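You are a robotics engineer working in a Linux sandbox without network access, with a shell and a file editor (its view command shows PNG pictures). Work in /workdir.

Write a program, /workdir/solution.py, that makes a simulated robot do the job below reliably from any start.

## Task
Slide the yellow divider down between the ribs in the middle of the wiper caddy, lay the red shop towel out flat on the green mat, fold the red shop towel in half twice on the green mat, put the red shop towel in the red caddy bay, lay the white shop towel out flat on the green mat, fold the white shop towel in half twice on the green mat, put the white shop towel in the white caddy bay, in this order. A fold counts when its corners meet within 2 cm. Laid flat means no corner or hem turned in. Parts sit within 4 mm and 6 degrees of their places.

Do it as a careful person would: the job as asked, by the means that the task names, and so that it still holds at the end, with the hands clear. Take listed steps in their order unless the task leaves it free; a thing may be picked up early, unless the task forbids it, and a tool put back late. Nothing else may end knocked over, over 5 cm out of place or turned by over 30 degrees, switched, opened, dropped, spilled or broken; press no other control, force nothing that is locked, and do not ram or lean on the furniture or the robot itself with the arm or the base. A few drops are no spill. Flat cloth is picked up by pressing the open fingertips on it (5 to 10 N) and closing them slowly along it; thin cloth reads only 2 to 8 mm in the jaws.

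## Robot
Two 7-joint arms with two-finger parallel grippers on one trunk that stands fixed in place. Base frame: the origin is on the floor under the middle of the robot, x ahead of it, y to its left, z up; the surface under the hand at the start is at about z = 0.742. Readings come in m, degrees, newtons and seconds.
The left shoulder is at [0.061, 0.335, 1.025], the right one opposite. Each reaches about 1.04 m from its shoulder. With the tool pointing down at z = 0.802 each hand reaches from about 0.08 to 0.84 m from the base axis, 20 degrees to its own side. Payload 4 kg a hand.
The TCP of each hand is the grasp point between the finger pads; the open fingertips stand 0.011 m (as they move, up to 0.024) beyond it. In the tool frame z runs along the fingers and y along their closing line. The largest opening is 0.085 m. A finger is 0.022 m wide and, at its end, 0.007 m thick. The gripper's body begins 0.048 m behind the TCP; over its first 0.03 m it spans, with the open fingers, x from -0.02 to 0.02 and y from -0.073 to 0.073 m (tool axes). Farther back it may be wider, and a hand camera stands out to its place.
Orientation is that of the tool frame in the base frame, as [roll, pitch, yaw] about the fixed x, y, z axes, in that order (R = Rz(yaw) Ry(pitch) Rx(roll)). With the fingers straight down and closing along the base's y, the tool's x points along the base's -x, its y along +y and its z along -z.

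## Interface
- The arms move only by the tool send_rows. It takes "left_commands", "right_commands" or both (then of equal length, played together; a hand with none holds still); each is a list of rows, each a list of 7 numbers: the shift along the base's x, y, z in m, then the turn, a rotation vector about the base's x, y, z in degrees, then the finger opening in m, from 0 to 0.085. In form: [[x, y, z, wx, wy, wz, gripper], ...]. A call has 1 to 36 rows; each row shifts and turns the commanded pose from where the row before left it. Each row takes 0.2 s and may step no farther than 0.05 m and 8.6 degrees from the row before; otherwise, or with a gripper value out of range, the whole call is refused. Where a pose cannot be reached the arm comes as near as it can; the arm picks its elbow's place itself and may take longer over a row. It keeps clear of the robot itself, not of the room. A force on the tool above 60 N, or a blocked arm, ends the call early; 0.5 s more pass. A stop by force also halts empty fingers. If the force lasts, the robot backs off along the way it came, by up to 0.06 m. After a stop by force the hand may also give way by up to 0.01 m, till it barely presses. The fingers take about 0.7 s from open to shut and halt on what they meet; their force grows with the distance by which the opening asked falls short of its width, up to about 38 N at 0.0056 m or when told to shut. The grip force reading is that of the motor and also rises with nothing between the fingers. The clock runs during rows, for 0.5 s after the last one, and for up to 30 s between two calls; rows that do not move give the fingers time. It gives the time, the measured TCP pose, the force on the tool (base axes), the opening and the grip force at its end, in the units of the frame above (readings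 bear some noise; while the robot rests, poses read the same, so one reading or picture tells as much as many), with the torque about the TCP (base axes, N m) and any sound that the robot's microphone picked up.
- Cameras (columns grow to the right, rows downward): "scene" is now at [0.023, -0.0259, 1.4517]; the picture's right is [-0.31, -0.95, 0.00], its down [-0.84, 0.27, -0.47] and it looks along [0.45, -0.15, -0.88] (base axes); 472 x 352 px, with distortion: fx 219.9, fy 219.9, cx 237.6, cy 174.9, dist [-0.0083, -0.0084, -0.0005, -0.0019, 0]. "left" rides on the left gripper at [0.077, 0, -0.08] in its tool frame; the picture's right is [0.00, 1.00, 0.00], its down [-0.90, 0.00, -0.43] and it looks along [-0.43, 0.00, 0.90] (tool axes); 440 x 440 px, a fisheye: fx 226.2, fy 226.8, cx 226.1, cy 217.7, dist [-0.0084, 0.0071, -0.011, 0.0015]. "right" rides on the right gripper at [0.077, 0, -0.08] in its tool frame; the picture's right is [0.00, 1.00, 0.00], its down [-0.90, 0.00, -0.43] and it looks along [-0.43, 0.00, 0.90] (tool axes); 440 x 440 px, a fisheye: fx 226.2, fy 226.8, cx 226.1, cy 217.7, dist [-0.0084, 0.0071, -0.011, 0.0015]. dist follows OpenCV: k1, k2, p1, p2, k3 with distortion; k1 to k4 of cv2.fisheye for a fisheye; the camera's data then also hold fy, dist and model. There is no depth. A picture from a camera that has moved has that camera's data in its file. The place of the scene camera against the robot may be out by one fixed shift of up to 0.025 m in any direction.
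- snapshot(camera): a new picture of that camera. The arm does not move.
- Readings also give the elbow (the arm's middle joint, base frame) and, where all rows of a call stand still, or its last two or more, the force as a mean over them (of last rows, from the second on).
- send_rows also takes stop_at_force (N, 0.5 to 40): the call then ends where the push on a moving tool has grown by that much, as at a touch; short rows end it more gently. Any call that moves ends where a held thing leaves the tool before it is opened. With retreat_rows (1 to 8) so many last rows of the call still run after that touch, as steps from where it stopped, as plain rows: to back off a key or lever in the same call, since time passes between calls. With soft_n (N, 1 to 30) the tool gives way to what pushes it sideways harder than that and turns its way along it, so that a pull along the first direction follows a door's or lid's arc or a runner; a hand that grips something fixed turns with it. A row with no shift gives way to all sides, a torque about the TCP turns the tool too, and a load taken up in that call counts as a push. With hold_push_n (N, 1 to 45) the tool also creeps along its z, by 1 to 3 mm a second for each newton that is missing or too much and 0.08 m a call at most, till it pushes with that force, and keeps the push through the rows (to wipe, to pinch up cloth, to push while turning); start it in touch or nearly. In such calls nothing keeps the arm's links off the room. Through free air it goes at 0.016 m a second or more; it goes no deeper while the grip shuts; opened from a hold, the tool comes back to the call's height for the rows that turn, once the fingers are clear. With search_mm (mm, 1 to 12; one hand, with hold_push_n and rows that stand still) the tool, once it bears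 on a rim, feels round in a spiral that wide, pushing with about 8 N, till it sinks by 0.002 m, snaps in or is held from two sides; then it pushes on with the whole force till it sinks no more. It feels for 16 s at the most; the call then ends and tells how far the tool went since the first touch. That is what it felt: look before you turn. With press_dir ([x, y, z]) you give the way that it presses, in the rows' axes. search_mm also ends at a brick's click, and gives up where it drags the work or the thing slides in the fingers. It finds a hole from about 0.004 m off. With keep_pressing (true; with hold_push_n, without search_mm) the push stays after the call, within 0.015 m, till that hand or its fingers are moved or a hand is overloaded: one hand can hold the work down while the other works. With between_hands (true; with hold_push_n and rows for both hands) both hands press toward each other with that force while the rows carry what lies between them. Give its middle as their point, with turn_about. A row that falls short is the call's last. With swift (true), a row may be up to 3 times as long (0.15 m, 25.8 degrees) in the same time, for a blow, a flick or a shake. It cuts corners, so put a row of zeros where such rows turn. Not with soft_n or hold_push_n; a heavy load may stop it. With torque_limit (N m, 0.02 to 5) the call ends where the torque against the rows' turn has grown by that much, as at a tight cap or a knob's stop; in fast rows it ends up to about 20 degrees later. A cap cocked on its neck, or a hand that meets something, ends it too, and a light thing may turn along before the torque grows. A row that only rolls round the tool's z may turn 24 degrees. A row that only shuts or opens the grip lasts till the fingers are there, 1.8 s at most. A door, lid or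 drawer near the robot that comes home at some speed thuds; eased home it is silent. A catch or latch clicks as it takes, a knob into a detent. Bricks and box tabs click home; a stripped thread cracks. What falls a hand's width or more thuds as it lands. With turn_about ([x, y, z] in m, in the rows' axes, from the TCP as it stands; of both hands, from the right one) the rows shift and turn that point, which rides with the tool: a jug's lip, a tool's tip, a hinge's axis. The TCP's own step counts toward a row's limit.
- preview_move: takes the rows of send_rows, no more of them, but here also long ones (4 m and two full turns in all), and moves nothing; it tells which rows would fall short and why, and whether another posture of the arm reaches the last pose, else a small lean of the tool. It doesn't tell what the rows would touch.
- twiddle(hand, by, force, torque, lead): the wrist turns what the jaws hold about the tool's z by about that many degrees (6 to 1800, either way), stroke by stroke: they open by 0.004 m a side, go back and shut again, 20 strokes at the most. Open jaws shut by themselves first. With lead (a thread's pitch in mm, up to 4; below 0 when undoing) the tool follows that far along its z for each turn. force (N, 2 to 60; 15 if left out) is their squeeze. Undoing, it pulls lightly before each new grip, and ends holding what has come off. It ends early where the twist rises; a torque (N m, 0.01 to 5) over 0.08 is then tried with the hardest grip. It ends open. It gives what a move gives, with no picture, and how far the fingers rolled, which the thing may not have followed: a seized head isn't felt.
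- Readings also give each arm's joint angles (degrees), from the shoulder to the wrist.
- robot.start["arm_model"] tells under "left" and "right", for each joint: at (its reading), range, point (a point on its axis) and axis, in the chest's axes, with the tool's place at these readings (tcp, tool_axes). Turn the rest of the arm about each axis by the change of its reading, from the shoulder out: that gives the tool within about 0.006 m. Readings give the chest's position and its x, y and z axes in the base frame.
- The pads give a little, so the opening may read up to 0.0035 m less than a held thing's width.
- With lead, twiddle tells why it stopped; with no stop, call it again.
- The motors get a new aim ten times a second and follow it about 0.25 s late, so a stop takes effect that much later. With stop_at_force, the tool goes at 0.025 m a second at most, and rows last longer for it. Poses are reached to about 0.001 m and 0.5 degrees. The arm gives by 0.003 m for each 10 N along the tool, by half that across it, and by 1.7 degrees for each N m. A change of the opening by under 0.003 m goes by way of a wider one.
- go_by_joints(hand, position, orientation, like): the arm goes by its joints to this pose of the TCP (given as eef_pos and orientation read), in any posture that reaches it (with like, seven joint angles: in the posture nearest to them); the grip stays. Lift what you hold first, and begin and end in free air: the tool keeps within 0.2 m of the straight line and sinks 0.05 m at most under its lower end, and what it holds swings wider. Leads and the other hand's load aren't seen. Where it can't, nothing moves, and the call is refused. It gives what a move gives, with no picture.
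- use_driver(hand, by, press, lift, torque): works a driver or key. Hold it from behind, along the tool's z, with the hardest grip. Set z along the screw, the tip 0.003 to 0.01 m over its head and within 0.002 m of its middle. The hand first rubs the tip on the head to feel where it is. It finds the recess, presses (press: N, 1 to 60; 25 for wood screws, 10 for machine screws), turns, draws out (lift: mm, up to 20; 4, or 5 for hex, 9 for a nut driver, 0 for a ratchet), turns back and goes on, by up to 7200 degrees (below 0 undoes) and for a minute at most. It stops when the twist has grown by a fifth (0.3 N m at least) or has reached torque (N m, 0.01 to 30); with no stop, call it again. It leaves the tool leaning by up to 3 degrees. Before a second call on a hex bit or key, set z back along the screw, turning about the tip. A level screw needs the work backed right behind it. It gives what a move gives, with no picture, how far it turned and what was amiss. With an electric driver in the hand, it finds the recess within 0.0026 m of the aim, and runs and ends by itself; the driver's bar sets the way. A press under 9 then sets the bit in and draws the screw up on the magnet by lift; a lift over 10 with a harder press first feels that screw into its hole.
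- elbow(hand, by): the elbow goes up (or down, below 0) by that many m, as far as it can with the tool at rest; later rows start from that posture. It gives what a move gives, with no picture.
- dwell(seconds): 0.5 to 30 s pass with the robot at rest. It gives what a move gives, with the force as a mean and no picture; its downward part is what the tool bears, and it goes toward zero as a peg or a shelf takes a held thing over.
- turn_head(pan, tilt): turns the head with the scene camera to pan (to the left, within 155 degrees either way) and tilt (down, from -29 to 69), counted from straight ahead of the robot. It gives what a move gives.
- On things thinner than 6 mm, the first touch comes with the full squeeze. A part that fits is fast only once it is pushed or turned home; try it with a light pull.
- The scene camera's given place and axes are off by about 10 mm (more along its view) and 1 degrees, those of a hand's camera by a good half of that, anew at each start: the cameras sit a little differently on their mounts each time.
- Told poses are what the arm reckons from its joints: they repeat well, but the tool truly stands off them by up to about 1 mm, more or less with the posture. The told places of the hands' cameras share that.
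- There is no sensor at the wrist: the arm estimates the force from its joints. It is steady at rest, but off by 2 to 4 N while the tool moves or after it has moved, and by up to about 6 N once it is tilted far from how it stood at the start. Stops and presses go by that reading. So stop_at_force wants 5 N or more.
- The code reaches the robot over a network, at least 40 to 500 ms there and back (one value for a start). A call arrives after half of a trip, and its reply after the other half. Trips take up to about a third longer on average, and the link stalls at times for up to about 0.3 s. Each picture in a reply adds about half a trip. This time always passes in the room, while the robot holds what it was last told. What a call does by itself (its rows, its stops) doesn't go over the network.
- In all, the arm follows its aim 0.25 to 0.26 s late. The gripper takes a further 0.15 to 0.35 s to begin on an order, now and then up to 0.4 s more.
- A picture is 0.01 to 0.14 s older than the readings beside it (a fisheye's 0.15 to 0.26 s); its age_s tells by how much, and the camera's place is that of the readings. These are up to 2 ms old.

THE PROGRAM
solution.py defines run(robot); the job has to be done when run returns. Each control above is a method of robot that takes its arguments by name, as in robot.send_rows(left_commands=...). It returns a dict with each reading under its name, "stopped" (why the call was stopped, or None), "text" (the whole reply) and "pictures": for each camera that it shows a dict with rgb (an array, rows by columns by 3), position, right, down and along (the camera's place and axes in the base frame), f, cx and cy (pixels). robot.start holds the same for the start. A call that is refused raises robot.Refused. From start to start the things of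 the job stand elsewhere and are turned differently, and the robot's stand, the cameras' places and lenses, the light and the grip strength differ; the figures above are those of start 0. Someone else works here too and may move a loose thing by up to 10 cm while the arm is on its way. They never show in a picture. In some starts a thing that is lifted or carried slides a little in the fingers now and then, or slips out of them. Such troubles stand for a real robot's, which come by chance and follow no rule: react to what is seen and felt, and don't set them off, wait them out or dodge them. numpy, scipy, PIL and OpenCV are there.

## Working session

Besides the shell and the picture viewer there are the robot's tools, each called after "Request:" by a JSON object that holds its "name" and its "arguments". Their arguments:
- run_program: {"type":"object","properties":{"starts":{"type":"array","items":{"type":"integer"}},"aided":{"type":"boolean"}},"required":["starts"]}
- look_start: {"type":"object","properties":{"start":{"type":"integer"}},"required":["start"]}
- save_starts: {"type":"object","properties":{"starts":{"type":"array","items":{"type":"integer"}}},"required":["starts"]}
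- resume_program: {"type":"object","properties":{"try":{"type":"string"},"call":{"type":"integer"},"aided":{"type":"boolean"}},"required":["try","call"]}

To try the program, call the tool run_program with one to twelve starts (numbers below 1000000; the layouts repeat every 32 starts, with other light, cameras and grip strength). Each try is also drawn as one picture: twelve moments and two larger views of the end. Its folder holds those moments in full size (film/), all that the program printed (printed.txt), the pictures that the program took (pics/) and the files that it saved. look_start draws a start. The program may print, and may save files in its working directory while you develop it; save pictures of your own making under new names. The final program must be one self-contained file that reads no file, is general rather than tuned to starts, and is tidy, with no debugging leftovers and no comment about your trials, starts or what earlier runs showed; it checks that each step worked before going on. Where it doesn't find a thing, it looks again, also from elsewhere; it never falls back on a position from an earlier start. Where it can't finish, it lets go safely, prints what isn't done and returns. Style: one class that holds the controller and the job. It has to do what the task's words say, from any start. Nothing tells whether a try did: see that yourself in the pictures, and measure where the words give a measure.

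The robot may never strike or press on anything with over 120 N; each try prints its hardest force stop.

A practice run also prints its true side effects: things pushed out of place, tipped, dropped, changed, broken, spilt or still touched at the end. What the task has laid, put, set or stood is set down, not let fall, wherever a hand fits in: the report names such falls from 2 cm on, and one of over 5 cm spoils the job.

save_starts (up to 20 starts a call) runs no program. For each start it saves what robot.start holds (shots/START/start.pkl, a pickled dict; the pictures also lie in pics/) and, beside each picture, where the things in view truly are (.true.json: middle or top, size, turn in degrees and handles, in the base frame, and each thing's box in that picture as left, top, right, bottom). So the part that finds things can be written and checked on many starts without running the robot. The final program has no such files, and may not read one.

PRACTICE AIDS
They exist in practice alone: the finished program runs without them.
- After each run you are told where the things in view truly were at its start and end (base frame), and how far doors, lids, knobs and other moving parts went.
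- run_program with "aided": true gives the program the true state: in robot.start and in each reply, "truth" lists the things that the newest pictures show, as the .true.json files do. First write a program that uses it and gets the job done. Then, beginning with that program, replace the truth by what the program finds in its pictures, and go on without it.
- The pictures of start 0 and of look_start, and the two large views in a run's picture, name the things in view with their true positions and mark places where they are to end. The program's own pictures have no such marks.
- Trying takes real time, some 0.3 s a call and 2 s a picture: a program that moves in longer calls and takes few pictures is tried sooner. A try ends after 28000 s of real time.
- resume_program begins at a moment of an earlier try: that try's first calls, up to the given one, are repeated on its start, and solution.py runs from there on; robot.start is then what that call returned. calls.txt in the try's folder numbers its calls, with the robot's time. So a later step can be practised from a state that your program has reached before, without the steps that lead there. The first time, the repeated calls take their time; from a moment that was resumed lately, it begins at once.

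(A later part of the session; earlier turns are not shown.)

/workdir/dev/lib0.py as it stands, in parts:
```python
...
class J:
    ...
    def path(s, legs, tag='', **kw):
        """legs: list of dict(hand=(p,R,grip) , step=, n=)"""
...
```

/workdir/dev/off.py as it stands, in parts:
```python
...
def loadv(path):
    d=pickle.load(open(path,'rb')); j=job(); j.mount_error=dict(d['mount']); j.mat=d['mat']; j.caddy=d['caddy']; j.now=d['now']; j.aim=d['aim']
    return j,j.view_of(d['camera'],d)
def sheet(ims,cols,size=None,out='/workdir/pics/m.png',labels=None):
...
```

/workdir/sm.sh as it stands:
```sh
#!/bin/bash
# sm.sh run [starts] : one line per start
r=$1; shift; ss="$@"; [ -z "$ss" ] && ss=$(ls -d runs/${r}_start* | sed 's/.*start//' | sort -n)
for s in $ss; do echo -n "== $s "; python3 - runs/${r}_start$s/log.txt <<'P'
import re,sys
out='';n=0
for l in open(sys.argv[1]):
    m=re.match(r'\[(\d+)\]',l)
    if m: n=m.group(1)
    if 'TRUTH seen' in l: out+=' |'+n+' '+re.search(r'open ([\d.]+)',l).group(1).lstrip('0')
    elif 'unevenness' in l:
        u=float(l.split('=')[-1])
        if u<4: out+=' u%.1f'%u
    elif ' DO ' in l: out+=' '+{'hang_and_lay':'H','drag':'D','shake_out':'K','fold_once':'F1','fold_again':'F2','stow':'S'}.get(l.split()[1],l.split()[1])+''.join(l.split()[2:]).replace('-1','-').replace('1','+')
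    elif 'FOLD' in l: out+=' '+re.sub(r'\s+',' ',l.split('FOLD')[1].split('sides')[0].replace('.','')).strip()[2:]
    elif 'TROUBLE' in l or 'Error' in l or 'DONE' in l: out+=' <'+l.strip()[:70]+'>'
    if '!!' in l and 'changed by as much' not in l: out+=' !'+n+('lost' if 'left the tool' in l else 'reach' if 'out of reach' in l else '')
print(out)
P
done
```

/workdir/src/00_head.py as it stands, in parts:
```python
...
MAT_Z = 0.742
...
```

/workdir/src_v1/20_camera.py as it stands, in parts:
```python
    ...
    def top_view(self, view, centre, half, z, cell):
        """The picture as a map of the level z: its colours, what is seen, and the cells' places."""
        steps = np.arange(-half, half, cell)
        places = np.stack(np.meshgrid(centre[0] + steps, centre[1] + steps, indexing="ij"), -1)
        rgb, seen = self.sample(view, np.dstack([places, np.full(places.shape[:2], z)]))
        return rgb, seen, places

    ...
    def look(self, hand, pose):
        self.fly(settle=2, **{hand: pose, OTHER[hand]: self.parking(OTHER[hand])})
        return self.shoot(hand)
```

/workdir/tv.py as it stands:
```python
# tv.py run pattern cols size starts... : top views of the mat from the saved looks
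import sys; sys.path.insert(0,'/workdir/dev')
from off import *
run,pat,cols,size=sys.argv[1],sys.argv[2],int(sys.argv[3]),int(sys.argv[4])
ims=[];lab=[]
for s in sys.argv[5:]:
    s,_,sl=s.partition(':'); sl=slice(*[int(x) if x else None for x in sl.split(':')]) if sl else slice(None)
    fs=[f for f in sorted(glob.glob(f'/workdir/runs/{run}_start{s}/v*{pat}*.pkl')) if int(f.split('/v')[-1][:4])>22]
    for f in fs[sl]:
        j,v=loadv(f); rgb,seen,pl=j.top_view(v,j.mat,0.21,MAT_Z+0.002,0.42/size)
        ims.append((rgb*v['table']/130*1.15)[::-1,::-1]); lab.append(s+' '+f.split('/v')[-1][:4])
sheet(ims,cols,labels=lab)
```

Request:
{"name": "run_program", "arguments": {"starts": [0,1,2,3,6,8,9,14,15,18,21,23], "aided": true}}

```text
start 0: the program ran to its end; ended at 440 s after 157 calls; force stops 0; side effects: none; picture: runs/023_start0/film.png
truly, at the start (base frame, m): yellow divider middle [0.709, -0.208, 0.774], turned -84.0 degrees; red shop towel middle [0.43, 0.181, 0.754], its own corners [[0.352, 0.239, 0.746], [0.381, 0.156, 0.766], [0.532, 0.128, 0.741], [0.481, 0.27, 0.741]], 28% lying open; green mat top [0.483, -0.14, 0.742], turned -90.0 degrees; red caddy bay top [0.62, -0.475, 0.744], turned -90.0 degrees; white shop towel middle [0.657, 0.178, 0.751], its own corners [[0.567, 0.087, 0.741], [0.718, 0.078, 0.741], [0.767, 0.245, 0.741], [0.629, 0.257, 0.759]], 33% lying open; white caddy bay top [0.42, -0.475, 0.744], turned -90.0 degrees; wiper caddy middle [0.52, -0.475, 0.762], turned -90.0 degrees; divider rest middle [0.709, -0.208, 0.751], turned -84.0 degrees
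truly, at the end (base frame, m): yellow divider middle [0.709, -0.208, 0.774], turned -84.0 degrees; red shop towel middle [0.497, -0.118, 0.744], its own corners [[0.346, 0.04, 0.743], [0.346, -0.261, 0.746], [0.638, -0.266, 0.743], [0.638, 0.018, 0.754]], 99% lying open; green mat top [0.483, -0.14, 0.742], turned -90.0 degrees; red caddy bay top [0.62, -0.475, 0.744], turned -90.0 degrees; white shop towel middle [0.656, 0.175, 0.751], its own corners [[0.588, 0.06, 0.743], [0.718, 0.078, 0.741], [0.767, 0.245, 0.741], [0.628, 0.254, 0.761]], 36% lying open; white caddy bay top [0.42, -0.475, 0.744], turned -90.0 degrees; wiper caddy middle [0.52, -0.475, 0.762], turned -90.0 degrees

start 1: the program ran to its end; ended at 436 s after 161 calls; force stops 0; side effects: none; picture: runs/023_start1/film.png
truly, at the start (base frame, m): yellow divider middle [0.764, -0.128, 0.774], turned -91.0 degrees; red shop towel middle [0.404, 0.232, 0.754], its own corners [[0.333, 0.3, 0.747], [0.352, 0.215, 0.766], [0.497, 0.167, 0.741], [0.465, 0.313, 0.741]], 27% lying open; green mat top [0.483, -0.09, 0.742], turned -90.0 degrees; red caddy bay top [0.62, -0.425, 0.744], turned -90.0 degrees; white shop towel middle [0.653, 0.291, 0.751], its own corners [[0.562, 0.201, 0.741], [0.713, 0.191, 0.741], [0.751, 0.347, 0.741], [0.627, 0.369, 0.76]], 33% lying open; white caddy bay top [0.42, -0.425, 0.744], turned -90.0 degrees; wiper caddy middle [0.52, -0.425, 0.762], turned -90.0 degrees; divider rest middle [0.764, -0.128, 0.751], turned -91.0 degrees
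truly, at the end (base frame, m): yellow divider middle [0.764, -0.128, 0.774], turned -91.0 degrees; red shop towel middle [0.405, 0.232, 0.753], its own corners [[0.333, 0.3, 0.747], [0.352, 0.215, 0.766], [0.51, 0.173, 0.741], [0.465, 0.313, 0.741]], 28% lying open; green mat top [0.483, -0.09, 0.742], turned -90.0 degrees; red caddy bay top [0.62, -0.425, 0.744], turned -90.0 degrees; white shop towel middle [0.478, -0.164, 0.753], its own corners [[0.41, -0.002, 0.743], [0.46, -0.287, 0.743], [0.447, -0.229, 0.758], [0.451, -0.224, 0.755]], 32% lying open; white caddy bay top [0.42, -0.425, 0.744], turned -90.0 degrees; wiper caddy middle [0.52, -0.425, 0.762], turned -90.0 degrees

start 2: the program ran to its end; ended at 435 s after 167 calls; force stops 0; side effects: none; picture: runs/023_start2/film.png
truly, at the start (base frame, m): yellow divider middle [0.848, -0.038, 0.774], turned -89.0 degrees; red shop towel middle [0.525, 0.362, 0.754], its own corners [[0.45, 0.425, 0.747], [0.475, 0.34, 0.766], [0.622, 0.301, 0.741], [0.58, 0.447, 0.741]], 27% lying open; green mat top [0.583, -0.04, 0.742], turned -90.0 degrees; red caddy bay top [0.72, -0.375, 0.744], turned -90.0 degrees; white shop towel middle [0.758, 0.326, 0.751], its own corners [[0.697, 0.214, 0.742], [0.844, 0.247, 0.741], [0.828, 0.402, 0.74], [0.708, 0.394, 0.759]], 33% lying open; white caddy bay top [0.52, -0.375, 0.744], turned -90.0 degrees; wiper caddy middle [0.62, -0.375, 0.762], turned -90.0 degrees
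truly, at the end (base frame, m): yellow divider middle [0.848, -0.038, 0.774], turned -89.0 degrees; red shop towel middle [0.579, -0.043, 0.746], its own corners [[0.426, 0.105, 0.75], [0.451, -0.194, 0.746], [0.681, -0.181, 0.744], [0.65, 0.105, 0.743]], 82% lying open; green mat top [0.583, -0.04, 0.742], turned -90.0 degrees; red caddy bay top [0.72, -0.375, 0.744], turned -90.0 degrees; white shop towel middle [0.758, 0.326, 0.751], its own corners [[0.7, 0.208, 0.741], [0.844, 0.247, 0.741], [0.828, 0.402, 0.74], [0.708, 0.394, 0.759]], 34% lying open; white caddy bay top [0.52, -0.375, 0.744], turned -90.0 degrees; wiper caddy middle [0.62, -0.375, 0.762], turned -90.0 degrees

start 3: the program ran to its end; ended at 447 s after 147 calls; force stops 0; side effects: none; picture: runs/023_start3/film.png
truly, at the start (base frame, m): yellow divider middle [0.84, -0.081, 0.774], turned -69.0 degrees; red shop towel middle [0.538, 0.328, 0.754], its own corners [[0.468, 0.396, 0.746], [0.486, 0.31, 0.767], [0.632, 0.263, 0.741], [0.599, 0.41, 0.741]], 27% lying open; green mat top [0.583, -0.04, 0.742], turned -90.0 degrees; red caddy bay top [0.72, -0.375, 0.744], turned -90.0 degrees; white shop towel middle [0.779, 0.315, 0.751], its own corners [[0.72, 0.202, 0.741], [0.866, 0.238, 0.741], [0.857, 0.402, 0.741], [0.728, 0.383, 0.76]], 33% lying open; white caddy bay top [0.52, -0.375, 0.744], turned -90.0 degrees; wiper caddy middle [0.62, -0.375, 0.762], turned -90.0 degrees
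truly, at the end (base frame, m): yellow divider middle [0.84, -0.081, 0.774], turned -69.0 degrees; red shop towel middle [0.538, 0.328, 0.753], its own corners [[0.468, 0.396, 0.746], [0.486, 0.31, 0.767], [0.625, 0.246, 0.741], [0.599, 0.41, 0.741]], 28% lying open; green mat top [0.583, -0.04, 0.742], turned -90.0 degrees; red caddy bay top [0.72, -0.375, 0.744], turned -90.0 degrees; white shop towel middle [0.58, -0.027, 0.744], its own corners [[0.424, -0.176, 0.746], [0.713, -0.183, 0.743], [0.709, 0.117, 0.744], [0.449, 0.121, 0.743]], 95% lying open; white caddy bay top [0.52, -0.375, 0.744], turned -90.0 degrees; wiper caddy middle [0.62, -0.375, 0.762], turned -90.0 degrees
Spreading the white towel again: a pinch on the white towel caught nothing

start 6: the program ran to its end; ended at 448 s after 145 calls; force stops 0; side effects: none; picture: runs/023_start6/film.png
truly, at the start (base frame, m): yellow divider middle [0.821, -0.046, 0.774], turned -90.0 degrees; red shop towel middle [0.474, 0.388, 0.754], its own corners [[0.406, 0.459, 0.746], [0.421, 0.371, 0.767], [0.564, 0.318, 0.741], [0.539, 0.466, 0.741]], 28% lying open; green mat top [0.582, 0.01, 0.742], turned -90.0 degrees; red caddy bay top [0.72, -0.325, 0.744], turned -90.0 degrees; white shop towel middle [0.75, 0.337, 0.751], its own corners [[0.651, 0.256, 0.742], [0.799, 0.232, 0.741], [0.852, 0.384, 0.741], [0.729, 0.419, 0.759]], 33% lying open; white caddy bay top [0.52, -0.325, 0.744], turned -90.0 degrees
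truly, at the end (base frame, m): yellow divider middle [0.821, -0.046, 0.774], turned -90.0 degrees; red shop towel middle [0.561, 0.015, 0.745], its own corners [[0.501, 0.178, 0.751], [0.485, -0.117, 0.746], [0.485, -0.136, 0.745], [0.52, 0.159, 0.743]], 52% lying open; green mat top [0.582, 0.01, 0.742], turned -90.0 degrees; red caddy bay top [0.72, -0.325, 0.744], turned -90.0 degrees; white shop towel middle [0.75, 0.337, 0.751], its own corners [[0.651, 0.256, 0.742], [0.799, 0.232, 0.741], [0.852, 0.384, 0.741], [0.729, 0.419, 0.759]], 33% lying open; white caddy bay top [0.52, -0.325, 0.744], turned -90.0 degrees; wiper caddy middle [0.62, -0.325, 0.762], turned -90.0 degrees

start 8: the program ran to its end; ended at 441 s after 153 calls; force stops 0; side effects: none; picture: runs/023_start8/film.png
truly, at the start (base frame, m): yellow divider middle [0.854, -0.209, 0.774], turned -92.0 degrees; red shop towel middle [0.518, 0.114, 0.754], its own corners [[0.467, 0.198, 0.747], [0.463, 0.11, 0.767], [0.59, 0.025, 0.741], [0.598, 0.176, 0.741]], 28% lying open; green mat top [0.583, -0.19, 0.742], turned -90.0 degrees; red caddy bay top [0.72, -0.525, 0.744], turned -90.0 degrees; white shop towel middle [0.782, 0.15, 0.751], its own corners [[0.675, 0.08, 0.741], [0.819, 0.039, 0.741], [0.889, 0.185, 0.741], [0.771, 0.233, 0.76]], 33% lying open; white caddy bay top [0.52, -0.525, 0.744], turned -90.0 degrees; wiper caddy middle [0.62, -0.525, 0.762], turned -90.0 degrees; divider rest middle [0.854, -0.209, 0.751], turned -92.0 degrees
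truly, at the end (base frame, m): yellow divider middle [0.854, -0.209, 0.774], turned -92.0 degrees; red shop towel middle [0.636, -0.092, 0.747], its own corners [[0.633, -0.302, 0.743], [0.509, -0.085, 0.748], [0.666, 0.087, 0.748], [0.522, -0.066, 0.744]], 46% lying open; green mat top [0.583, -0.19, 0.742], turned -90.0 degrees; red caddy bay top [0.72, -0.525, 0.744], turned -90.0 degrees; white shop towel middle [0.782, 0.15, 0.751], its own corners [[0.676, 0.079, 0.741], [0.819, 0.039, 0.741], [0.889, 0.185, 0.741], [0.771, 0.233, 0.76]], 33% lying open; white caddy bay top [0.52, -0.525, 0.744], turned -90.0 degrees; wiper caddy middle [0.62, -0.525, 0.762], turned -90.0 degrees
Spreading the red towel again: the cloth could not be carried there
Spreading the red towel again: a pinch on the red towel caught nothing

start 9: the program ran to its end; ended at 435 s after 142 calls; force stops 0; side effects: none; picture: runs/023_start9/film.png
truly, at the start (base frame, m): yellow divider middle [0.777, -0.09, 0.774], turned -87.0 degrees; red shop towel middle [0.486, 0.334, 0.754], its own corners [[0.401, 0.383, 0.747], [0.44, 0.304, 0.767], [0.593, 0.293, 0.741], [0.527, 0.427, 0.741]], 27% lying open; green mat top [0.533, -0.04, 0.742], turned -90.0 degrees; red caddy bay top [0.67, -0.375, 0.744], turned -90.0 degrees; white shop towel middle [0.725, 0.263, 0.751], its own corners [[0.642, 0.167, 0.741], [0.793, 0.169, 0.741], [0.83, 0.339, 0.741], [0.692, 0.339, 0.76]], 33% lying open; white caddy bay top [0.47, -0.375, 0.744], turned -90.0 degrees; wiper caddy middle [0.57, -0.375, 0.762], turned -90.0 degrees
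truly, at the end (base frame, m): yellow divider middle [0.777, -0.09, 0.774], turned -87.0 degrees; red shop towel middle [0.511, -0.028, 0.744], its own corners [[0.44, 0.128, 0.743], [0.442, -0.166, 0.743], [0.444, -0.177, 0.743], [0.443, 0.12, 0.743]], 52% lying open; green mat top [0.533, -0.04, 0.742], turned -90.0 degrees; red caddy bay top [0.67, -0.375, 0.744], turned -90.0 degrees; white shop towel middle [0.484, -0.332, 0.762], its own corners [[0.385, -0.319, 0.746], [0.527, -0.249, 0.741], [0.539, -0.221, 0.743], [0.418, -0.303, 0.745]], 28% lying open; white caddy bay top [0.47, -0.375, 0.744], turned -90.0 degrees; wiper caddy middle [0.57, -0.375, 0.762], turned -90.0 degrees

start 14: the program ran to its end; ended at 443 s after 161 calls; force stops 0; side effects: none; picture: runs/023_start14/film.png
truly, at the start (base frame, m): yellow divider middle [0.775, 0.025, 0.774], turned -104.0 degrees; red shop towel middle [0.444, 0.368, 0.754], its own corners [[0.36, 0.42, 0.747], [0.397, 0.34, 0.767], [0.549, 0.323, 0.741], [0.487, 0.46, 0.741]], 27% lying open; green mat top [0.533, 0.01, 0.742], turned -90.0 degrees; red caddy bay top [0.67, -0.325, 0.744], turned -90.0 degrees; white shop towel middle [0.734, 0.416, 0.751], its own corners [[0.71, 0.291, 0.741], [0.84, 0.365, 0.741], [0.785, 0.519, 0.741], [0.665, 0.467, 0.76]], 34% lying open; white caddy bay top [0.47, -0.325, 0.744], turned -90.0 degrees; wiper caddy middle [0.57, -0.325, 0.762], turned -90.0 degrees
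truly, at the end (base frame, m): yellow divider middle [0.775, 0.025, 0.774], turned -104.0 degrees; red shop towel middle [0.671, -0.34, 0.753], its own corners [[0.593, -0.28, 0.747], [0.6, -0.293, 0.744], [0.596, -0.284, 0.745], [0.627, -0.253, 0.745]], 23% lying open; green mat top [0.533, 0.01, 0.742], turned -90.0 degrees; red caddy bay top [0.67, -0.325, 0.744], turned -90.0 degrees; white shop towel middle [0.547, 0.015, 0.744], its own corners [[0.394, -0.139, 0.743], [0.682, -0.134, 0.743], [0.687, 0.162, 0.743], [0.424, 0.152, 0.743]], 94% lying open; white caddy bay top [0.47, -0.325, 0.744], turned -90.0 degrees; wiper caddy middle [0.57, -0.325, 0.762], turned -90.0 degrees

start 15: the program ran to its end; ended at 453 s after 165 calls; force stops 0; side effects: none; picture: runs/023_start15/film.png
truly, at the start (base frame, m): yellow divider middle [0.788, -0.224, 0.774], turned -115.0 degrees; red shop towel middle [0.486, 0.179, 0.754], its own corners [[0.413, 0.244, 0.747], [0.435, 0.159, 0.767], [0.582, 0.117, 0.741], [0.544, 0.263, 0.741]], 27% lying open; green mat top [0.533, -0.14, 0.742], turned -90.0 degrees; red caddy bay top [0.67, -0.475, 0.744], turned -90.0 degrees; white shop towel middle [0.759, 0.221, 0.751], its own corners [[0.714, 0.101, 0.742], [0.855, 0.154, 0.741], [0.826, 0.315, 0.741], [0.701, 0.283, 0.76]], 34% lying open; white caddy bay top [0.47, -0.475, 0.744], turned -90.0 degrees; wiper caddy middle [0.57, -0.475, 0.762], turned -90.0 degrees; divider rest middle [0.788, -0.224, 0.751], turned -115.0 degrees
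truly, at the end (base frame, m): yellow divider middle [0.788, -0.224, 0.774], turned -115.0 degrees; red shop towel middle [0.484, 0.174, 0.753], its own corners [[0.414, 0.245, 0.746], [0.433, 0.16, 0.767], [0.535, 0.064, 0.741], [0.545, 0.264, 0.741]], 30% lying open; green mat top [0.533, -0.14, 0.742], turned -90.0 degrees; red caddy bay top [0.67, -0.475, 0.744], turned -90.0 degrees; white shop towel middle [0.558, -0.134, 0.747], its own corners [[0.434, 0.018, 0.747], [0.699, 0.007, 0.75], [0.678, -0.287, 0.743], [0.432, -0.246, 0.745]], 80% lying open; white caddy bay top [0.47, -0.475, 0.744], turned -90.0 degrees; wiper caddy middle [0.57, -0.475, 0.762], turned -90.0 degrees

start 18: the program ran to its end; ended at 443 s after 151 calls; force stops 0; side effects: none; picture: runs/023_start18/film.png
truly, at the start (base frame, m): yellow divider middle [0.799, -0.27, 0.774], turned -96.0 degrees; red shop towel middle [0.477, 0.166, 0.754], its own corners [[0.423, 0.249, 0.747], [0.422, 0.16, 0.767], [0.553, 0.081, 0.741], [0.555, 0.232, 0.741]], 27% lying open; green mat top [0.533, -0.19, 0.742], turned -90.0 degrees; red caddy bay top [0.67, -0.525, 0.744], turned -90.0 degrees; white shop towel middle [0.716, 0.172, 0.751], its own corners [[0.666, 0.054, 0.742], [0.808, 0.1, 0.741], [0.796, 0.272, 0.741], [0.66, 0.238, 0.759]], 33% lying open; white caddy bay top [0.47, -0.525, 0.744], turned -90.0 degrees; wiper caddy middle [0.57, -0.525, 0.762], turned -90.0 degrees
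truly, at the end (base frame, m): yellow divider middle [0.799, -0.27, 0.774], turned -96.0 degrees; red shop towel middle [0.539, -0.166, 0.745], its own corners [[0.393, -0.325, 0.746], [0.685, -0.31, 0.743], [0.683, -0.021, 0.75], [0.388, -0.03, 0.743]], 95% lying open; green mat top [0.533, -0.19, 0.742], turned -90.0 degrees; red caddy bay top [0.67, -0.525, 0.744], turned -90.0 degrees; white shop towel middle [0.716, 0.172, 0.751], its own corners [[0.666, 0.054, 0.742], [0.808, 0.1, 0.741], [0.796, 0.272, 0.741], [0.66, 0.238, 0.759]], 33% lying open; white caddy bay top [0.47, -0.525, 0.744], turned -90.0 degrees; wiper caddy middle [0.57, -0.525, 0.762], turned -90.0 degrees
Spreading the red towel again: a pinch on the red towel caught nothing

start 21: the program ran to its end; ended at 437 s after 148 calls; force stops 0; side effects: none; picture: runs/023_start21/film.png
truly, at the start (base frame, m): yellow divider middle [0.859, -0.176, 0.774], turned -70.0 degrees; red shop towel middle [0.545, 0.285, 0.754], its own corners [[0.467, 0.346, 0.747], [0.496, 0.262, 0.766], [0.645, 0.229, 0.741], [0.597, 0.372, 0.741]], 27% lying open; green mat top [0.583, -0.09, 0.742], turned -90.0 degrees; red caddy bay top [0.72, -0.425, 0.744], turned -90.0 degrees; white shop towel middle [0.793, 0.301, 0.751], its own corners [[0.719, 0.197, 0.741], [0.869, 0.212, 0.741], [0.881, 0.373, 0.741], [0.754, 0.377, 0.758]], 33% lying open; white caddy bay top [0.52, -0.425, 0.744], turned -90.0 degrees; wiper caddy middle [0.62, -0.425, 0.762], turned -90.0 degrees
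truly, at the end (base frame, m): yellow divider middle [0.859, -0.176, 0.774], turned -70.0 degrees; red shop towel middle [0.546, 0.283, 0.753], its own corners [[0.468, 0.346, 0.747], [0.495, 0.262, 0.767], [0.636, 0.206, 0.741], [0.598, 0.372, 0.741]], 28% lying open; green mat top [0.583, -0.09, 0.742], turned -90.0 degrees; red caddy bay top [0.72, -0.425, 0.744], turned -90.0 degrees; white shop towel middle [0.542, -0.087, 0.745], its own corners [[0.412, 0.075, 0.745], [0.677, 0.046, 0.756], [0.67, -0.231, 0.748], [0.411, -0.218, 0.745]], 87% lying open; white caddy bay top [0.52, -0.425, 0.744], turned -90.0 degrees; wiper caddy middle [0.62, -0.425, 0.762], turned -90.0 degrees
Spreading the white towel again: a pinch on the white towel caught nothing

start 23: the program ran to its end; ended at 444 s after 155 calls; force stops 0; side effects: none; picture: runs/023_start23/film.png
truly, at the start (base frame, m): yellow divider middle [0.757, -0.262, 0.774], turned -88.0 degrees; red shop towel middle [0.445, 0.104, 0.754], its own corners [[0.377, 0.175, 0.748], [0.392, 0.089, 0.767], [0.535, 0.034, 0.741], [0.509, 0.183, 0.741]], 27% lying open; green mat top [0.483, -0.19, 0.742], turned -90.0 degrees; red caddy bay top [0.62, -0.525, 0.744], turned -90.0 degrees; white shop towel middle [0.675, 0.201, 0.751], its own corners [[0.592, 0.104, 0.741], [0.742, 0.106, 0.741], [0.775, 0.268, 0.741], [0.641, 0.278, 0.76]], 33% lying open; white caddy bay top [0.42, -0.525, 0.744], turned -90.0 degrees; wiper caddy middle [0.52, -0.525, 0.762], turned -90.0 degrees; divider rest middle [0.757, -0.262, 0.751], turned -88.0 degrees
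truly, at the end (base frame, m): yellow divider middle [0.757, -0.262, 0.774], turned -88.0 degrees; red shop towel middle [0.444, 0.098, 0.753], its own corners [[0.378, 0.178, 0.744], [0.392, 0.089, 0.767], [0.502, -0.018, 0.743], [0.525, 0.158, 0.742]], 31% lying open; green mat top [0.483, -0.19, 0.742], turned -90.0 degrees; red caddy bay top [0.62, -0.525, 0.744], turned -90.0 degrees; white shop towel middle [0.515, -0.149, 0.744], its own corners [[0.365, -0.307, 0.743], [0.655, -0.289, 0.743], [0.658, 0.001, 0.743], [0.393, -0.027, 0.743]], 95% lying open; white caddy bay top [0.42, -0.525, 0.744], turned -90.0 degrees; wiper caddy middle [0.52, -0.525, 0.762], turned -90.0 degrees
```

```bash
cd /workdir; ./sm.sh 023
```

```text
== 0  |22 .28 D |31 .54 H+ |44 .79 H- |56 .97 u1.5 H+ |68 .94 u3.3 H- |80 .94 u1.8 H+ |92 .83 H- |104 1.0 u1.1 H+ |116 .92 u2.2 H- |130 .98 u1.5 H+ |142 .89 H- |156 .99 u1.1 USH': 9} F1 <if s.robot.t > LIMIT: raise TimeoutError> <TimeoutError>
== 1  |22 .33 D |33 .75 H+ |46 .84 u3.0 H- |58 .97 u0.9 USH': 9} F1 |68 .5 [ 7 18] F2 |79 .29 [ 6 22 25 38 39 58] |81 .29 K |90 .37 H+ |102 .88 u2.4 H- |114 .97 u1.6 H+ |126 1.0 u0.9 USH': 16} F1 |136 .52 [16 16] F2 |147 .25 [17 19 41 49 49 52] |149 .25 K |160 .32 H- <if s.robot.t > LIMIT: raise TimeoutError> <TimeoutError>
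== 2  |22 .27 D |31 .61 H+ |44 .83 H- |56 .91 u2.1 H+ |68 .9 u2.6 H- !78lost |81 .87 H+ |93 .95 u1.4 H- |105 .91 u2.1 H+ |117 .87 u3.6 H- |129 .92 u2.5 H+ |141 .93 u1.5 H- |153 .86 u3.2 H+ !163lost |166 .82 H- <if s.robot.t > LIMIT: raise TimeoutError> <TimeoutError>
== 3  |22 .33 D |31 .76 H+ |43 .95 u1.2 H- |55 .96 u1.5 H+ |67 .92 u1.7 H- |79 1.0 u1.4 H+ |91 .92 u1.8 H- |103 .95 u2.2 H+ |115 .92 u2.8 H- |122 .85 u2.8 H- |134 .88 u3.1 H+ |146 .95 u2.7 H- <if s.robot.t > LIMIT: raise TimeoutError> <TimeoutError>
== 6  |22 .28 D |31 .63 H+ |44 .75 H- |57 .98 u1.3 H+ |69 .89 u2.7 H- |82 .98 u2.0 H+ |95 .9 u2.5 H- |107 1.0 u1.6 H+ |120 .96 u1.2 H- |133 1.0 u1.0 USH': 16} F1 |144 .52 [19 28] F2 <if s.robot.t > LIMIT: raise TimeoutError> <TimeoutError>
== 8  |22 .28 D |31 .59 H+ |47 .4 K |56 .38 H+ |70 .46 H- |83 .5 H- !93lost |98 .4 H+ |113 .45 H- |128 .51 H+ |143 .44 K |152 .46 H+ <if s.robot.t > LIMIT: raise TimeoutError> <TimeoutError>
== 9  |22 .33 D |32 .7 H+ |46 .91 u2.0 H- |58 .99 u0.7 USH': 16} F1 |69 .5 [ 9 10] F2 |81 .28 [ 8 10 17 18 25 28] S [ 31 37 122 146 158 183] |95 .27 D |106 .55 H+ |119 .88 H- |131 .99 u0.8 USH': 9} F1 |141 .52 [ 9 11] F2 <if s.robot.t > LIMIT: raise TimeoutError> <TimeoutError>
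== 14  |22 .27 D |31 .6 H+ |43 .81 H- |55 .9 H+ |68 .99 u0.8 USH': 9} F1 |78 .53 [4 9] F2 |89 .28 [ 8 9 13 14 14 16] S [ 5 10 15 43 44 48] |102 .34 D |111 .81 H+ |123 .97 u1.5 H- |135 .95 u1.8 H+ |148 1.0 u1.5 H- |160 .94 u2.6 H+ <if s.robot.t > LIMIT: raise TimeoutError> <TimeoutError>
== 15  |22 .34 D |31 .81 u4.0 H+ |43 .92 u1.8 H- |55 .97 u1.6 H+ |67 .86 H- |79 .98 u1.3 H+ |91 .92 u1.7 H- |103 1.0 u0.6 USH': 16} F1 |113 .51 [13 15] F2 |126 .29 [23 25 31 41 48 66] |130 .29 K |139 .3 H+ |152 .53 H- |164 .8 u3.4 H+ <if s.robot.t > LIMIT: raise TimeoutError> <TimeoutError>
== 18  |22 .27 D |32 .72 H+ |45 .94 u2.5 H- |57 .96 u2.0 H+ |69 .99 u0.9 USH': 16} F1 !73lost |81 .53 [3 7] F2 |93 .34 [ 41 132 145 169 171 180] |95 .34 H+ |102 .35 H- |114 .78 H+ |126 .82 u3.8 H- |138 .96 u1.8 H+ |150 .95 u1.2 H- <if s.robot.t > LIMIT: raise TimeoutError> <TimeoutError>
== 21  |22 .33 D |29 .34 D |40 .73 H+ |52 .94 u1.6 H- |64 .99 u0.9 USH': 16} F1 |74 .52 [ 5 11] F2 |85 .28 [15 20 28 33 37 38] |87 .28 K |96 .41 H+ |110 .49 H- |123 .67 H+ |135 .76 H- |147 .87 u2.5 H+ <if s.robot.t > LIMIT: raise TimeoutError> <TimeoutError>
== 23  |22 .33 D |31 .7 H+ |43 .87 H- |56 .98 u1.2 H+ |68 .84 u3.4 H- |80 .95 u1.2 H+ |93 .85 H- |105 .87 u2.3 H+ |117 .91 u1.7 H- |130 .97 u1.3 H+ |142 .89 u3.2 H- |154 .95 u1.5 H+ <if s.robot.t > LIMIT: raise TimeoutError> <TimeoutError>
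```

```bash
cd /workdir && python3 tv.py 023 right_look 6 300 0:2:8 2:2:8 6:2:8 18:1:7 && for s in 0 2 6 18; do echo == $s; grep -e VAR -e 'DO ' -e 'TRUTH seen' runs/023_start$s/log.txt | sed -e "s/.*VAR {'TAIL': /T/; s/, 'RETREAT': / R/; s/, 'STROKE_TILT': / t/; s/}//; s/.*DO hang_and_lay/H/; s/.*open \([0-9.]*\).*/-> \1;/" | tr '\n' ' '; echo; done
```

```text
== 0
-> 0.28;    DO drag -> 0.54; T0.015 R0.01 t5.0 H 1 -> 0.79; T0.024 R0.022 t1.5 H -1 -> 0.97; T0.015 R0.01 t5.0 H 1 -> 0.94; T0.015 R0.022 t1.5 H -1 -> 0.94; T0.024 R0.022 t1.5 H 1 -> 0.83; T0.015 R0.01 t1.5 H -1 -> 1.0; T0.024 R0.022 t1.5 H 1 -> 0.92; T0.015 R0.01 t5.0 H -1 -> 0.98; T0.024 R0.022 t5.0 H 1 -> 0.89; T0.015 R0.01 t5.0 H -1 -> 0.99;    VAR {'FOLD_PUSH': 9    DO fold_once 
== 2
-> 0.27;    DO drag -> 0.61; T0.015 R0.01 t1.5 H 1 -> 0.83; T0.024 R0.022 t1.5 H -1 -> 0.91; T0.024 R0.022 t1.5 H 1 -> 0.9; T0.015 R0.01 t5.0 H -1 -> 0.87; T0.015 R0.01 t1.5 H 1 -> 0.95; T0.015 R0.022 t1.5 H -1 -> 0.91; T0.024 R0.01 t5.0 H 1 -> 0.87; T0.015 R0.022 t1.5 H -1 -> 0.92; T0.015 R0.01 t1.5 H 1 -> 0.93; T0.015 R0.022 t1.5 H -1 -> 0.86; T0.024 R0.022 t5.0 H 1 -> 0.82; T0.024 R0.022 t1.5 H -1 
== 6
-> 0.28;    DO drag -> 0.63; T0.024 R0.022 t5.0 H 1 -> 0.75; T0.015 R0.01 t5.0 H -1 -> 0.98; T0.024 R0.01 t1.5 H 1 -> 0.89; T0.024 R0.01 t1.5 H -1 -> 0.98; T0.015 R0.022 t1.5 H 1 -> 0.9; T0.015 R0.01 t1.5 H -1 -> 1.0; T0.024 R0.022 t1.5 H 1 -> 0.96; T0.015 R0.022 t5.0 H -1 -> 1.0;    VAR {'FOLD_PUSH': 16    DO fold_once -> 0.52;    VAR {'STACK_PUSH': 20, 'STACK_GAP': 0.07, 'STACK_SHIFT': 0.015    DO fold_again 
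== 18
-> 0.27;    DO drag -> 0.72; T0.015 R0.01 t1.5 H 1 -> 0.94; T0.024 R0.01 t1.5 H -1 -> 0.96; T0.015 R0.01 t1.5 H 1 -> 0.99;    VAR {'FOLD_PUSH': 16    DO fold_once -> 0.53;    VAR {'STACK_PUSH': 20, 'STACK_GAP': 0.05, 'STACK_SHIFT': 0.015    DO fold_again -> 0.34; -> 0.34; T0.015 R0.01 t5.0 H 1 -> 0.35; T0.015 R0.022 t1.5 H -1 -> 0.78; T0.024 R0.022 t1.5 H 1 -> 0.82; T0.024 R0.022 t1.5 H -1 -> 0.96; T0.015 R0.01 t5.0 H 1 -> 0.95; T0.024 R0.022 t1.5 H -1 
```

View /workdir/pics/m.png

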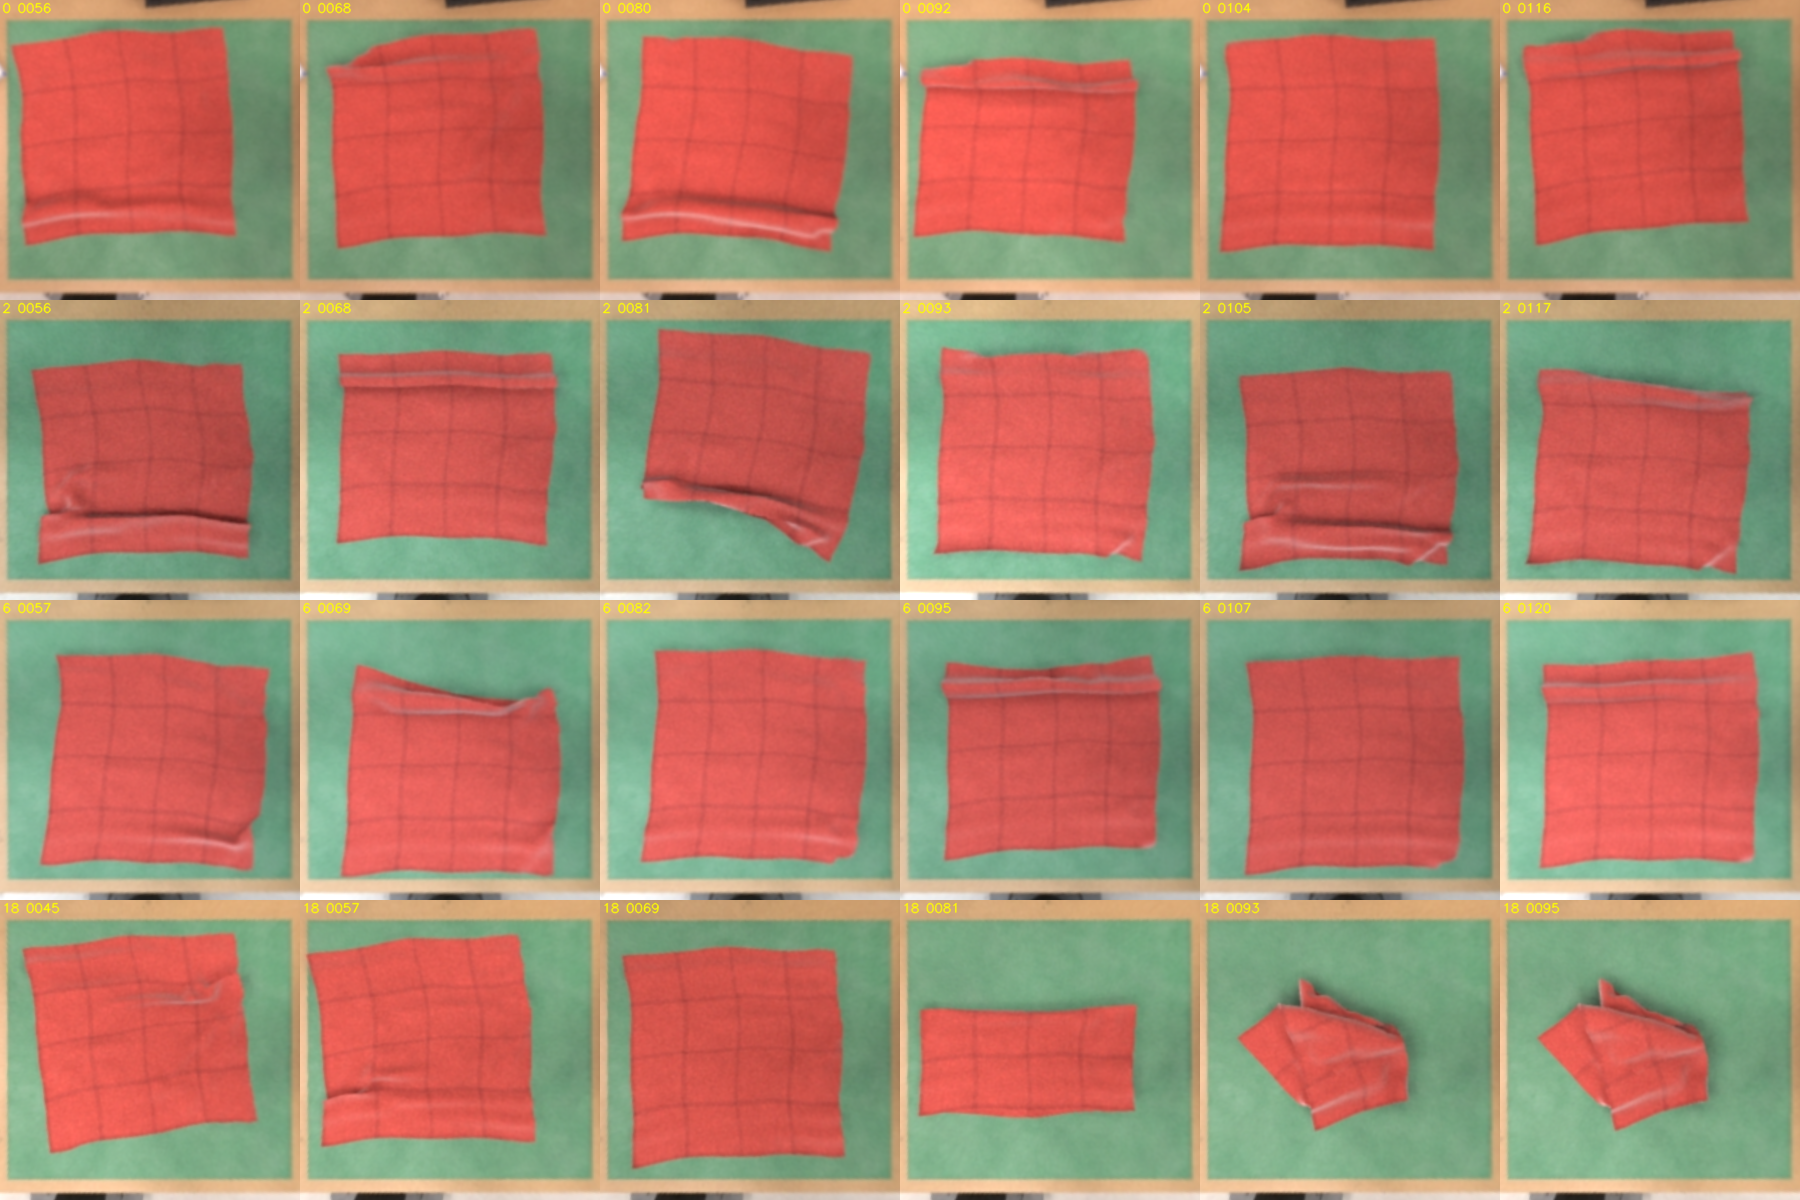

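```bash
cd /workdir && grep 'TRUTH seen' runs/023_start6/log.txt | cut -c18-150; grep 'TRUTH seen' runs/023_start2/log.txt | cut -c18-150; python3 - <<'E'
import sys; sys.path.insert(0,'/workdir/dev')
from off import *
ims=[];lab=[]
for s,calls in ((6,(44,57,69,82,95,107,120,133)),(2,(68,81,93,105,117,129,141,153))):
    for c in calls:
        f=glob.glob(f'/workdir/runs/023_start{s}/v{c:04d}_*')[0]
        j,v=loadv(f); t=np.array(v['truth']['red shop towel']['own_corners']); p=t[np.argmin(t[:,0]+t[:,1])]
        rgb,_,_=j.top_view(v,p[:2]+0.01,0.05,MAT_Z+0.002,0.1/220); ims.append((rgb*v['table']/130*1.15)[::-1,::-1]); lab.append(f'{s} {c}')
sheet(ims,8,labels=lab)
E
```

```text
 [[0.406, 0.459, 0.746], [0.421, 0.371, 0.767], [0.564, 0.318, 0.741], [0.539, 0.466, 0.741]] open 0.28 top 0.783
 [[0.41, 0.117, 0.743], [0.498, -0.099, 0.746], [0.69, -0.116, 0.743], [0.688, 0.114, 0.749]] open 0.63 top 0.771
 [[0.477, 0.18, 0.743], [0.454, -0.11, 0.745], [0.72, -0.113, 0.744], [0.701, 0.143, 0.743]] open 0.75 top 0.777
 [[0.421, 0.164, 0.743], [0.414, -0.134, 0.743], [0.693, -0.158, 0.746], [0.711, 0.139, 0.752]] open 0.98 top 0.756
 [[0.405, 0.163, 0.743], [0.407, -0.134, 0.744], [0.645, -0.142, 0.743], [0.7, 0.138, 0.748]] open 0.89 top 0.769
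 [[0.425, 0.164, 0.743], [0.443, -0.124, 0.743], [0.707, -0.153, 0.743], [0.717, 0.14, 0.752]] open 0.98 top 0.753
 [[0.427, 0.159, 0.743], [0.446, -0.134, 0.743], [0.715, -0.132, 0.743], [0.704, 0.154, 0.744]] open 0.9 top 0.768
 [[0.406, 0.158, 0.743], [0.439, -0.128, 0.743], [0.711, -0.144, 0.745], [0.7, 0.152, 0.753]] open 1.0 top 0.753
 [[0.416, 0.165, 0.743], [0.426, -0.132, 0.743], [0.719, -0.135, 0.743], [0.7, 0.158, 0.746]] open 0.96 top 0.76
 [[0.419, 0.159, 0.743], [0.417, -0.138, 0.743], [0.715, -0.152, 0.743], [0.714, 0.144, 0.751]] open 1.0 top 0.752
 [[0.501, 0.178, 0.751], [0.485, -0.117, 0.746], [0.485, -0.136, 0.745], [0.52, 0.159, 0.743]] open 0.52 top 0.758
 [[0.45, 0.425, 0.747], [0.475, 0.34, 0.766], [0.622, 0.301, 0.741], [0.58, 0.447, 0.741]] open 0.27 top 0.783
 [[0.604, 0.118, 0.743], [0.553, -0.022, 0.747], [0.672, -0.141, 0.743], [0.753, 0.059, 0.748]] open 0.61 top 0.778
 [[0.44, 0.046, 0.747], [0.539, -0.229, 0.746], [0.705, -0.165, 0.743], [0.72, 0.121, 0.745]] open 0.83 top 0.758
 [[0.424, 0.114, 0.747], [0.431, -0.179, 0.743], [0.703, -0.169, 0.743], [0.694, 0.124, 0.745]] open 0.91 top 0.757
 [[0.452, 0.117, 0.746], [0.448, -0.177, 0.743], [0.717, -0.183, 0.743], [0.716, 0.115, 0.744]] open 0.9 top 0.757
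 [[0.528, 0.112, 0.743], [0.426, -0.152, 0.745], [0.716, -0.21, 0.743], [0.751, 0.086, 0.744]] open 0.87 top 0.766
 [[0.44, 0.119, 0.752], [0.427, -0.168, 0.745], [0.72, -0.174, 0.743], [0.726, 0.109, 0.744]] open 0.95 top 0.756
 [[0.417, 0.111, 0.753], [0.422, -0.177, 0.743], [0.691, -0.181, 0.743], [0.686, 0.113, 0.743]] open 0.91 top 0.759
 [[0.427, 0.129, 0.754], [0.411, -0.161, 0.747], [0.651, -0.175, 0.746], [0.683, 0.11, 0.743]] open 0.87 top 0.767
 [[0.419, 0.119, 0.75], [0.41, -0.178, 0.745], [0.674, -0.206, 0.743], [0.698, 0.087, 0.743]] open 0.92 top 0.761
 [[0.433, 0.126, 0.752], [0.429, -0.169, 0.745], [0.694, -0.178, 0.743], [0.695, 0.117, 0.743]] open 0.93 top 0.753
 [[0.416, 0.116, 0.749], [0.425, -0.182, 0.744], [0.664, -0.186, 0.743], [0.659, 0.109, 0.743]] open 0.86 top 0.765
 [[0.426, 0.105, 0.75], [0.451, -0.194, 0.746], [0.681, -0.181, 0.744], [0.65, 0.105, 0.743]] open 0.82 top 0.771
```

View /workdir/pics/m.png

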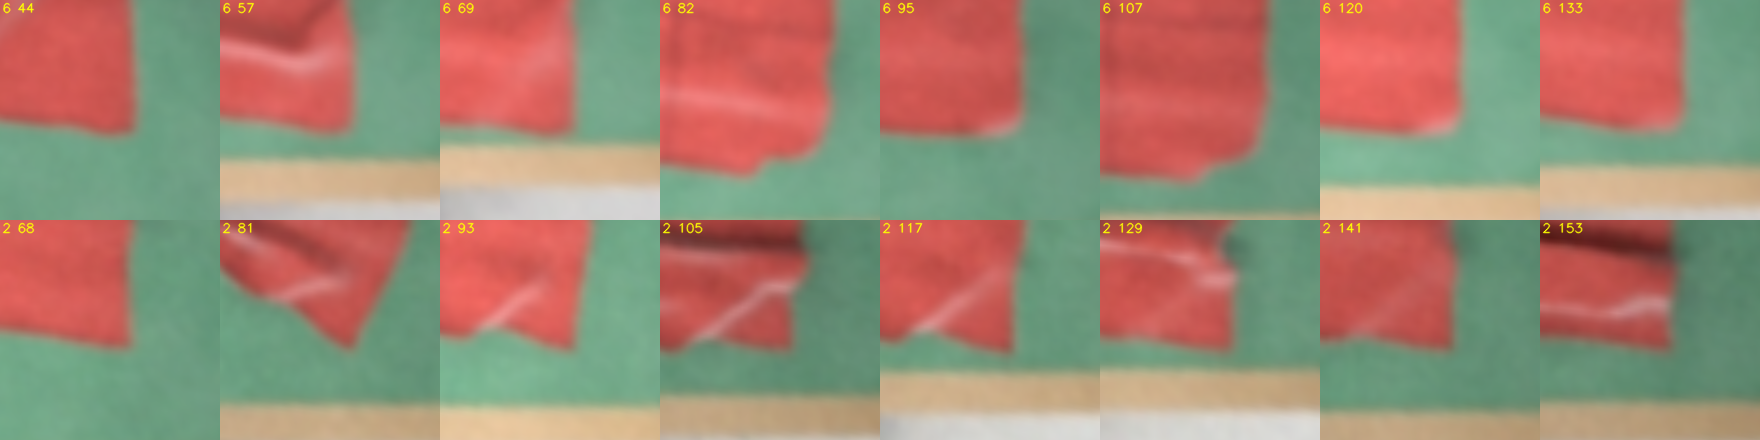

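```bash
cd /workdir && grep -e FOLD -e 'STACK_PUSH' -e FOLD_PUSH runs/023_start*/log.txt | sed -e 's/runs.023_start//; s/.log.txt: *//' | cut -c1-150; python3 - <<'E'
import sys; sys.path.insert(0,'/workdir/dev')
from off import *
ims=[];lab=[]
for s,calls in ((1,(68,79,136,147)),(9,(69,81,'S',141)),(14,(78,89,'S')),(15,(113,126)),(21,(74,85)),(18,(81,93)),(6,(144,))):
    last=0
    for c in calls:
        fs=sorted(glob.glob(f'/workdir/runs/023_start{s}/v*look.pkl'))
        f=[f for f in fs if int(f.split('/v')[-1][:4])>last][0] if c=='S' else [f for f in fs if int(f.split('/v')[-1][:4])==c][0]
        last=int(f.split('/v')[-1][:4])
        j,v=loadv(f); col=('red','white')[s%2] if not (s==9 and c==141) else 'red'
        t=np.array(v['truth'][col+' shop towel']['own_corners']); cen=j.caddy[:2]+[(-0.1,0.1)[col=='red'],0] if c=='S' else np.array(v['truth'][col+' shop towel']['middle'][:2])
        rgb,_,_=j.top_view(v,cen,0.17,MAT_Z+0.002,0.34/300); im=np.ascontiguousarray((rgb*v['table']/130*1.0)[::-1,::-1])
        for p in t: cv2.circle(im,(int((cen[1]+0.17-p[1])/0.34*300),int((cen[0]+0.17-p[0])/0.34*300)),2,(0,0,255),-1)
        ims.append(im); lab.append(f'{s} {last}')
sheet(ims,6,labels=lab)
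E
```

```text
0VAR {'FOLD_PUSH': 9}
1VAR {'FOLD_PUSH': 9}
1FOLD 1 [ 7. 18.] sides [145. 301. 147. 299.] box [152. 311.] area 0.490
1VAR {'STACK_PUSH': 20, 'STACK_GAP': 0.05, 'STACK_SHIFT': 0.0}
1FOLD 2 [ 6. 22. 25. 38. 39. 58.] sides [112. 189. 136. 154.] box [151. 191.] area 0.272
1VAR {'FOLD_PUSH': 16}
1FOLD 1 [16. 16.] sides [149. 306. 146. 297.] box [157. 310.] area 0.504
1VAR {'STACK_PUSH': 30, 'STACK_GAP': 0.07, 'STACK_SHIFT': 0.0}
1FOLD 2 [17. 19. 41. 49. 49. 52.] sides [125. 164. 137. 136.] box [153. 168.] area 0.249
14VAR {'FOLD_PUSH': 9}
14FOLD 1 [4. 9.] sides [147. 298. 147. 291.] box [155. 306.] area 0.490
14VAR {'STACK_PUSH': 20, 'STACK_GAP': 0.07, 'STACK_SHIFT': 0.015}
14FOLD 2 [ 8.  9. 13. 14. 14. 16.] sides [154. 145. 142. 132.] box [158. 159.] area 0.255
14FOLD 3 [ 5. 10. 15. 43. 44. 48.] sides [154. 145. 142. 132.] box [158. 159.] area 0.255
15VAR {'FOLD_PUSH': 16}
15FOLD 1 [13. 15.] sides [147. 295. 144. 295.] box [150. 314.] area 0.485
15VAR {'STACK_PUSH': 20, 'STACK_GAP': 0.05, 'STACK_SHIFT': 0.015}
15FOLD 2 [23. 25. 31. 41. 48. 66.] sides [128. 181. 127. 152.] box [162. 185.] area 0.273
18VAR {'FOLD_PUSH': 16}
18FOLD 1 [3. 7.] sides [146. 295. 146. 297.] box [155. 306.] area 0.490
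18VAR {'STACK_PUSH': 20, 'STACK_GAP': 0.05, 'STACK_SHIFT': 0.015}
18FOLD 2 [ 41. 132. 145. 169. 171. 180.] sides [167. 158. 181. 123.] box [220. 178.] area 0.317
21VAR {'FOLD_PUSH': 16}
21FOLD 1 [ 5. 11.] sides [145. 298. 144. 301.] box [153. 314.] area 0.491
21VAR {'STACK_PUSH': 20, 'STACK_GAP': 0.05, 'STACK_SHIFT': 0.0}
21FOLD 2 [15. 20. 28. 33. 37. 38.] sides [131. 165. 141. 154.] box [154. 168.] area 0.265
6VAR {'FOLD_PUSH': 16}
6FOLD 1 [19. 28.] sides [142. 309. 145. 295.] box [156. 316.] area 0.491
6VAR {'STACK_PUSH': 20, 'STACK_GAP': 0.07, 'STACK_SHIFT': 0.015}
9VAR {'FOLD_PUSH': 16}
9FOLD 1 [ 9. 10.] sides [143. 302. 146. 302.] box [151. 313.] area 0.489
9VAR {'STACK_PUSH': 30, 'STACK_GAP': 0.05, 'STACK_SHIFT': 0.015}
9FOLD 2 [ 8. 10. 17. 18. 25. 28.] sides [142. 150. 142. 161.] box [155. 165.] area 0.259
9FOLD 3 [ 31.  37. 122. 146. 158. 183.] sides [142. 150. 142. 161.] box [155. 165.] area 0.259
9VAR {'FOLD_PUSH': 9}
9FOLD 1 [ 9. 11.] sides [146. 300. 141. 295.] box [153. 310.] area 0.491
9VAR {'STACK_PUSH': 30, 'STACK_GAP': 0.05, 'STACK_SHIFT': 0.015}Traceback (most recent call last):
  File "<stdin>", line 11, in <module>
KeyError: 'middle'
```

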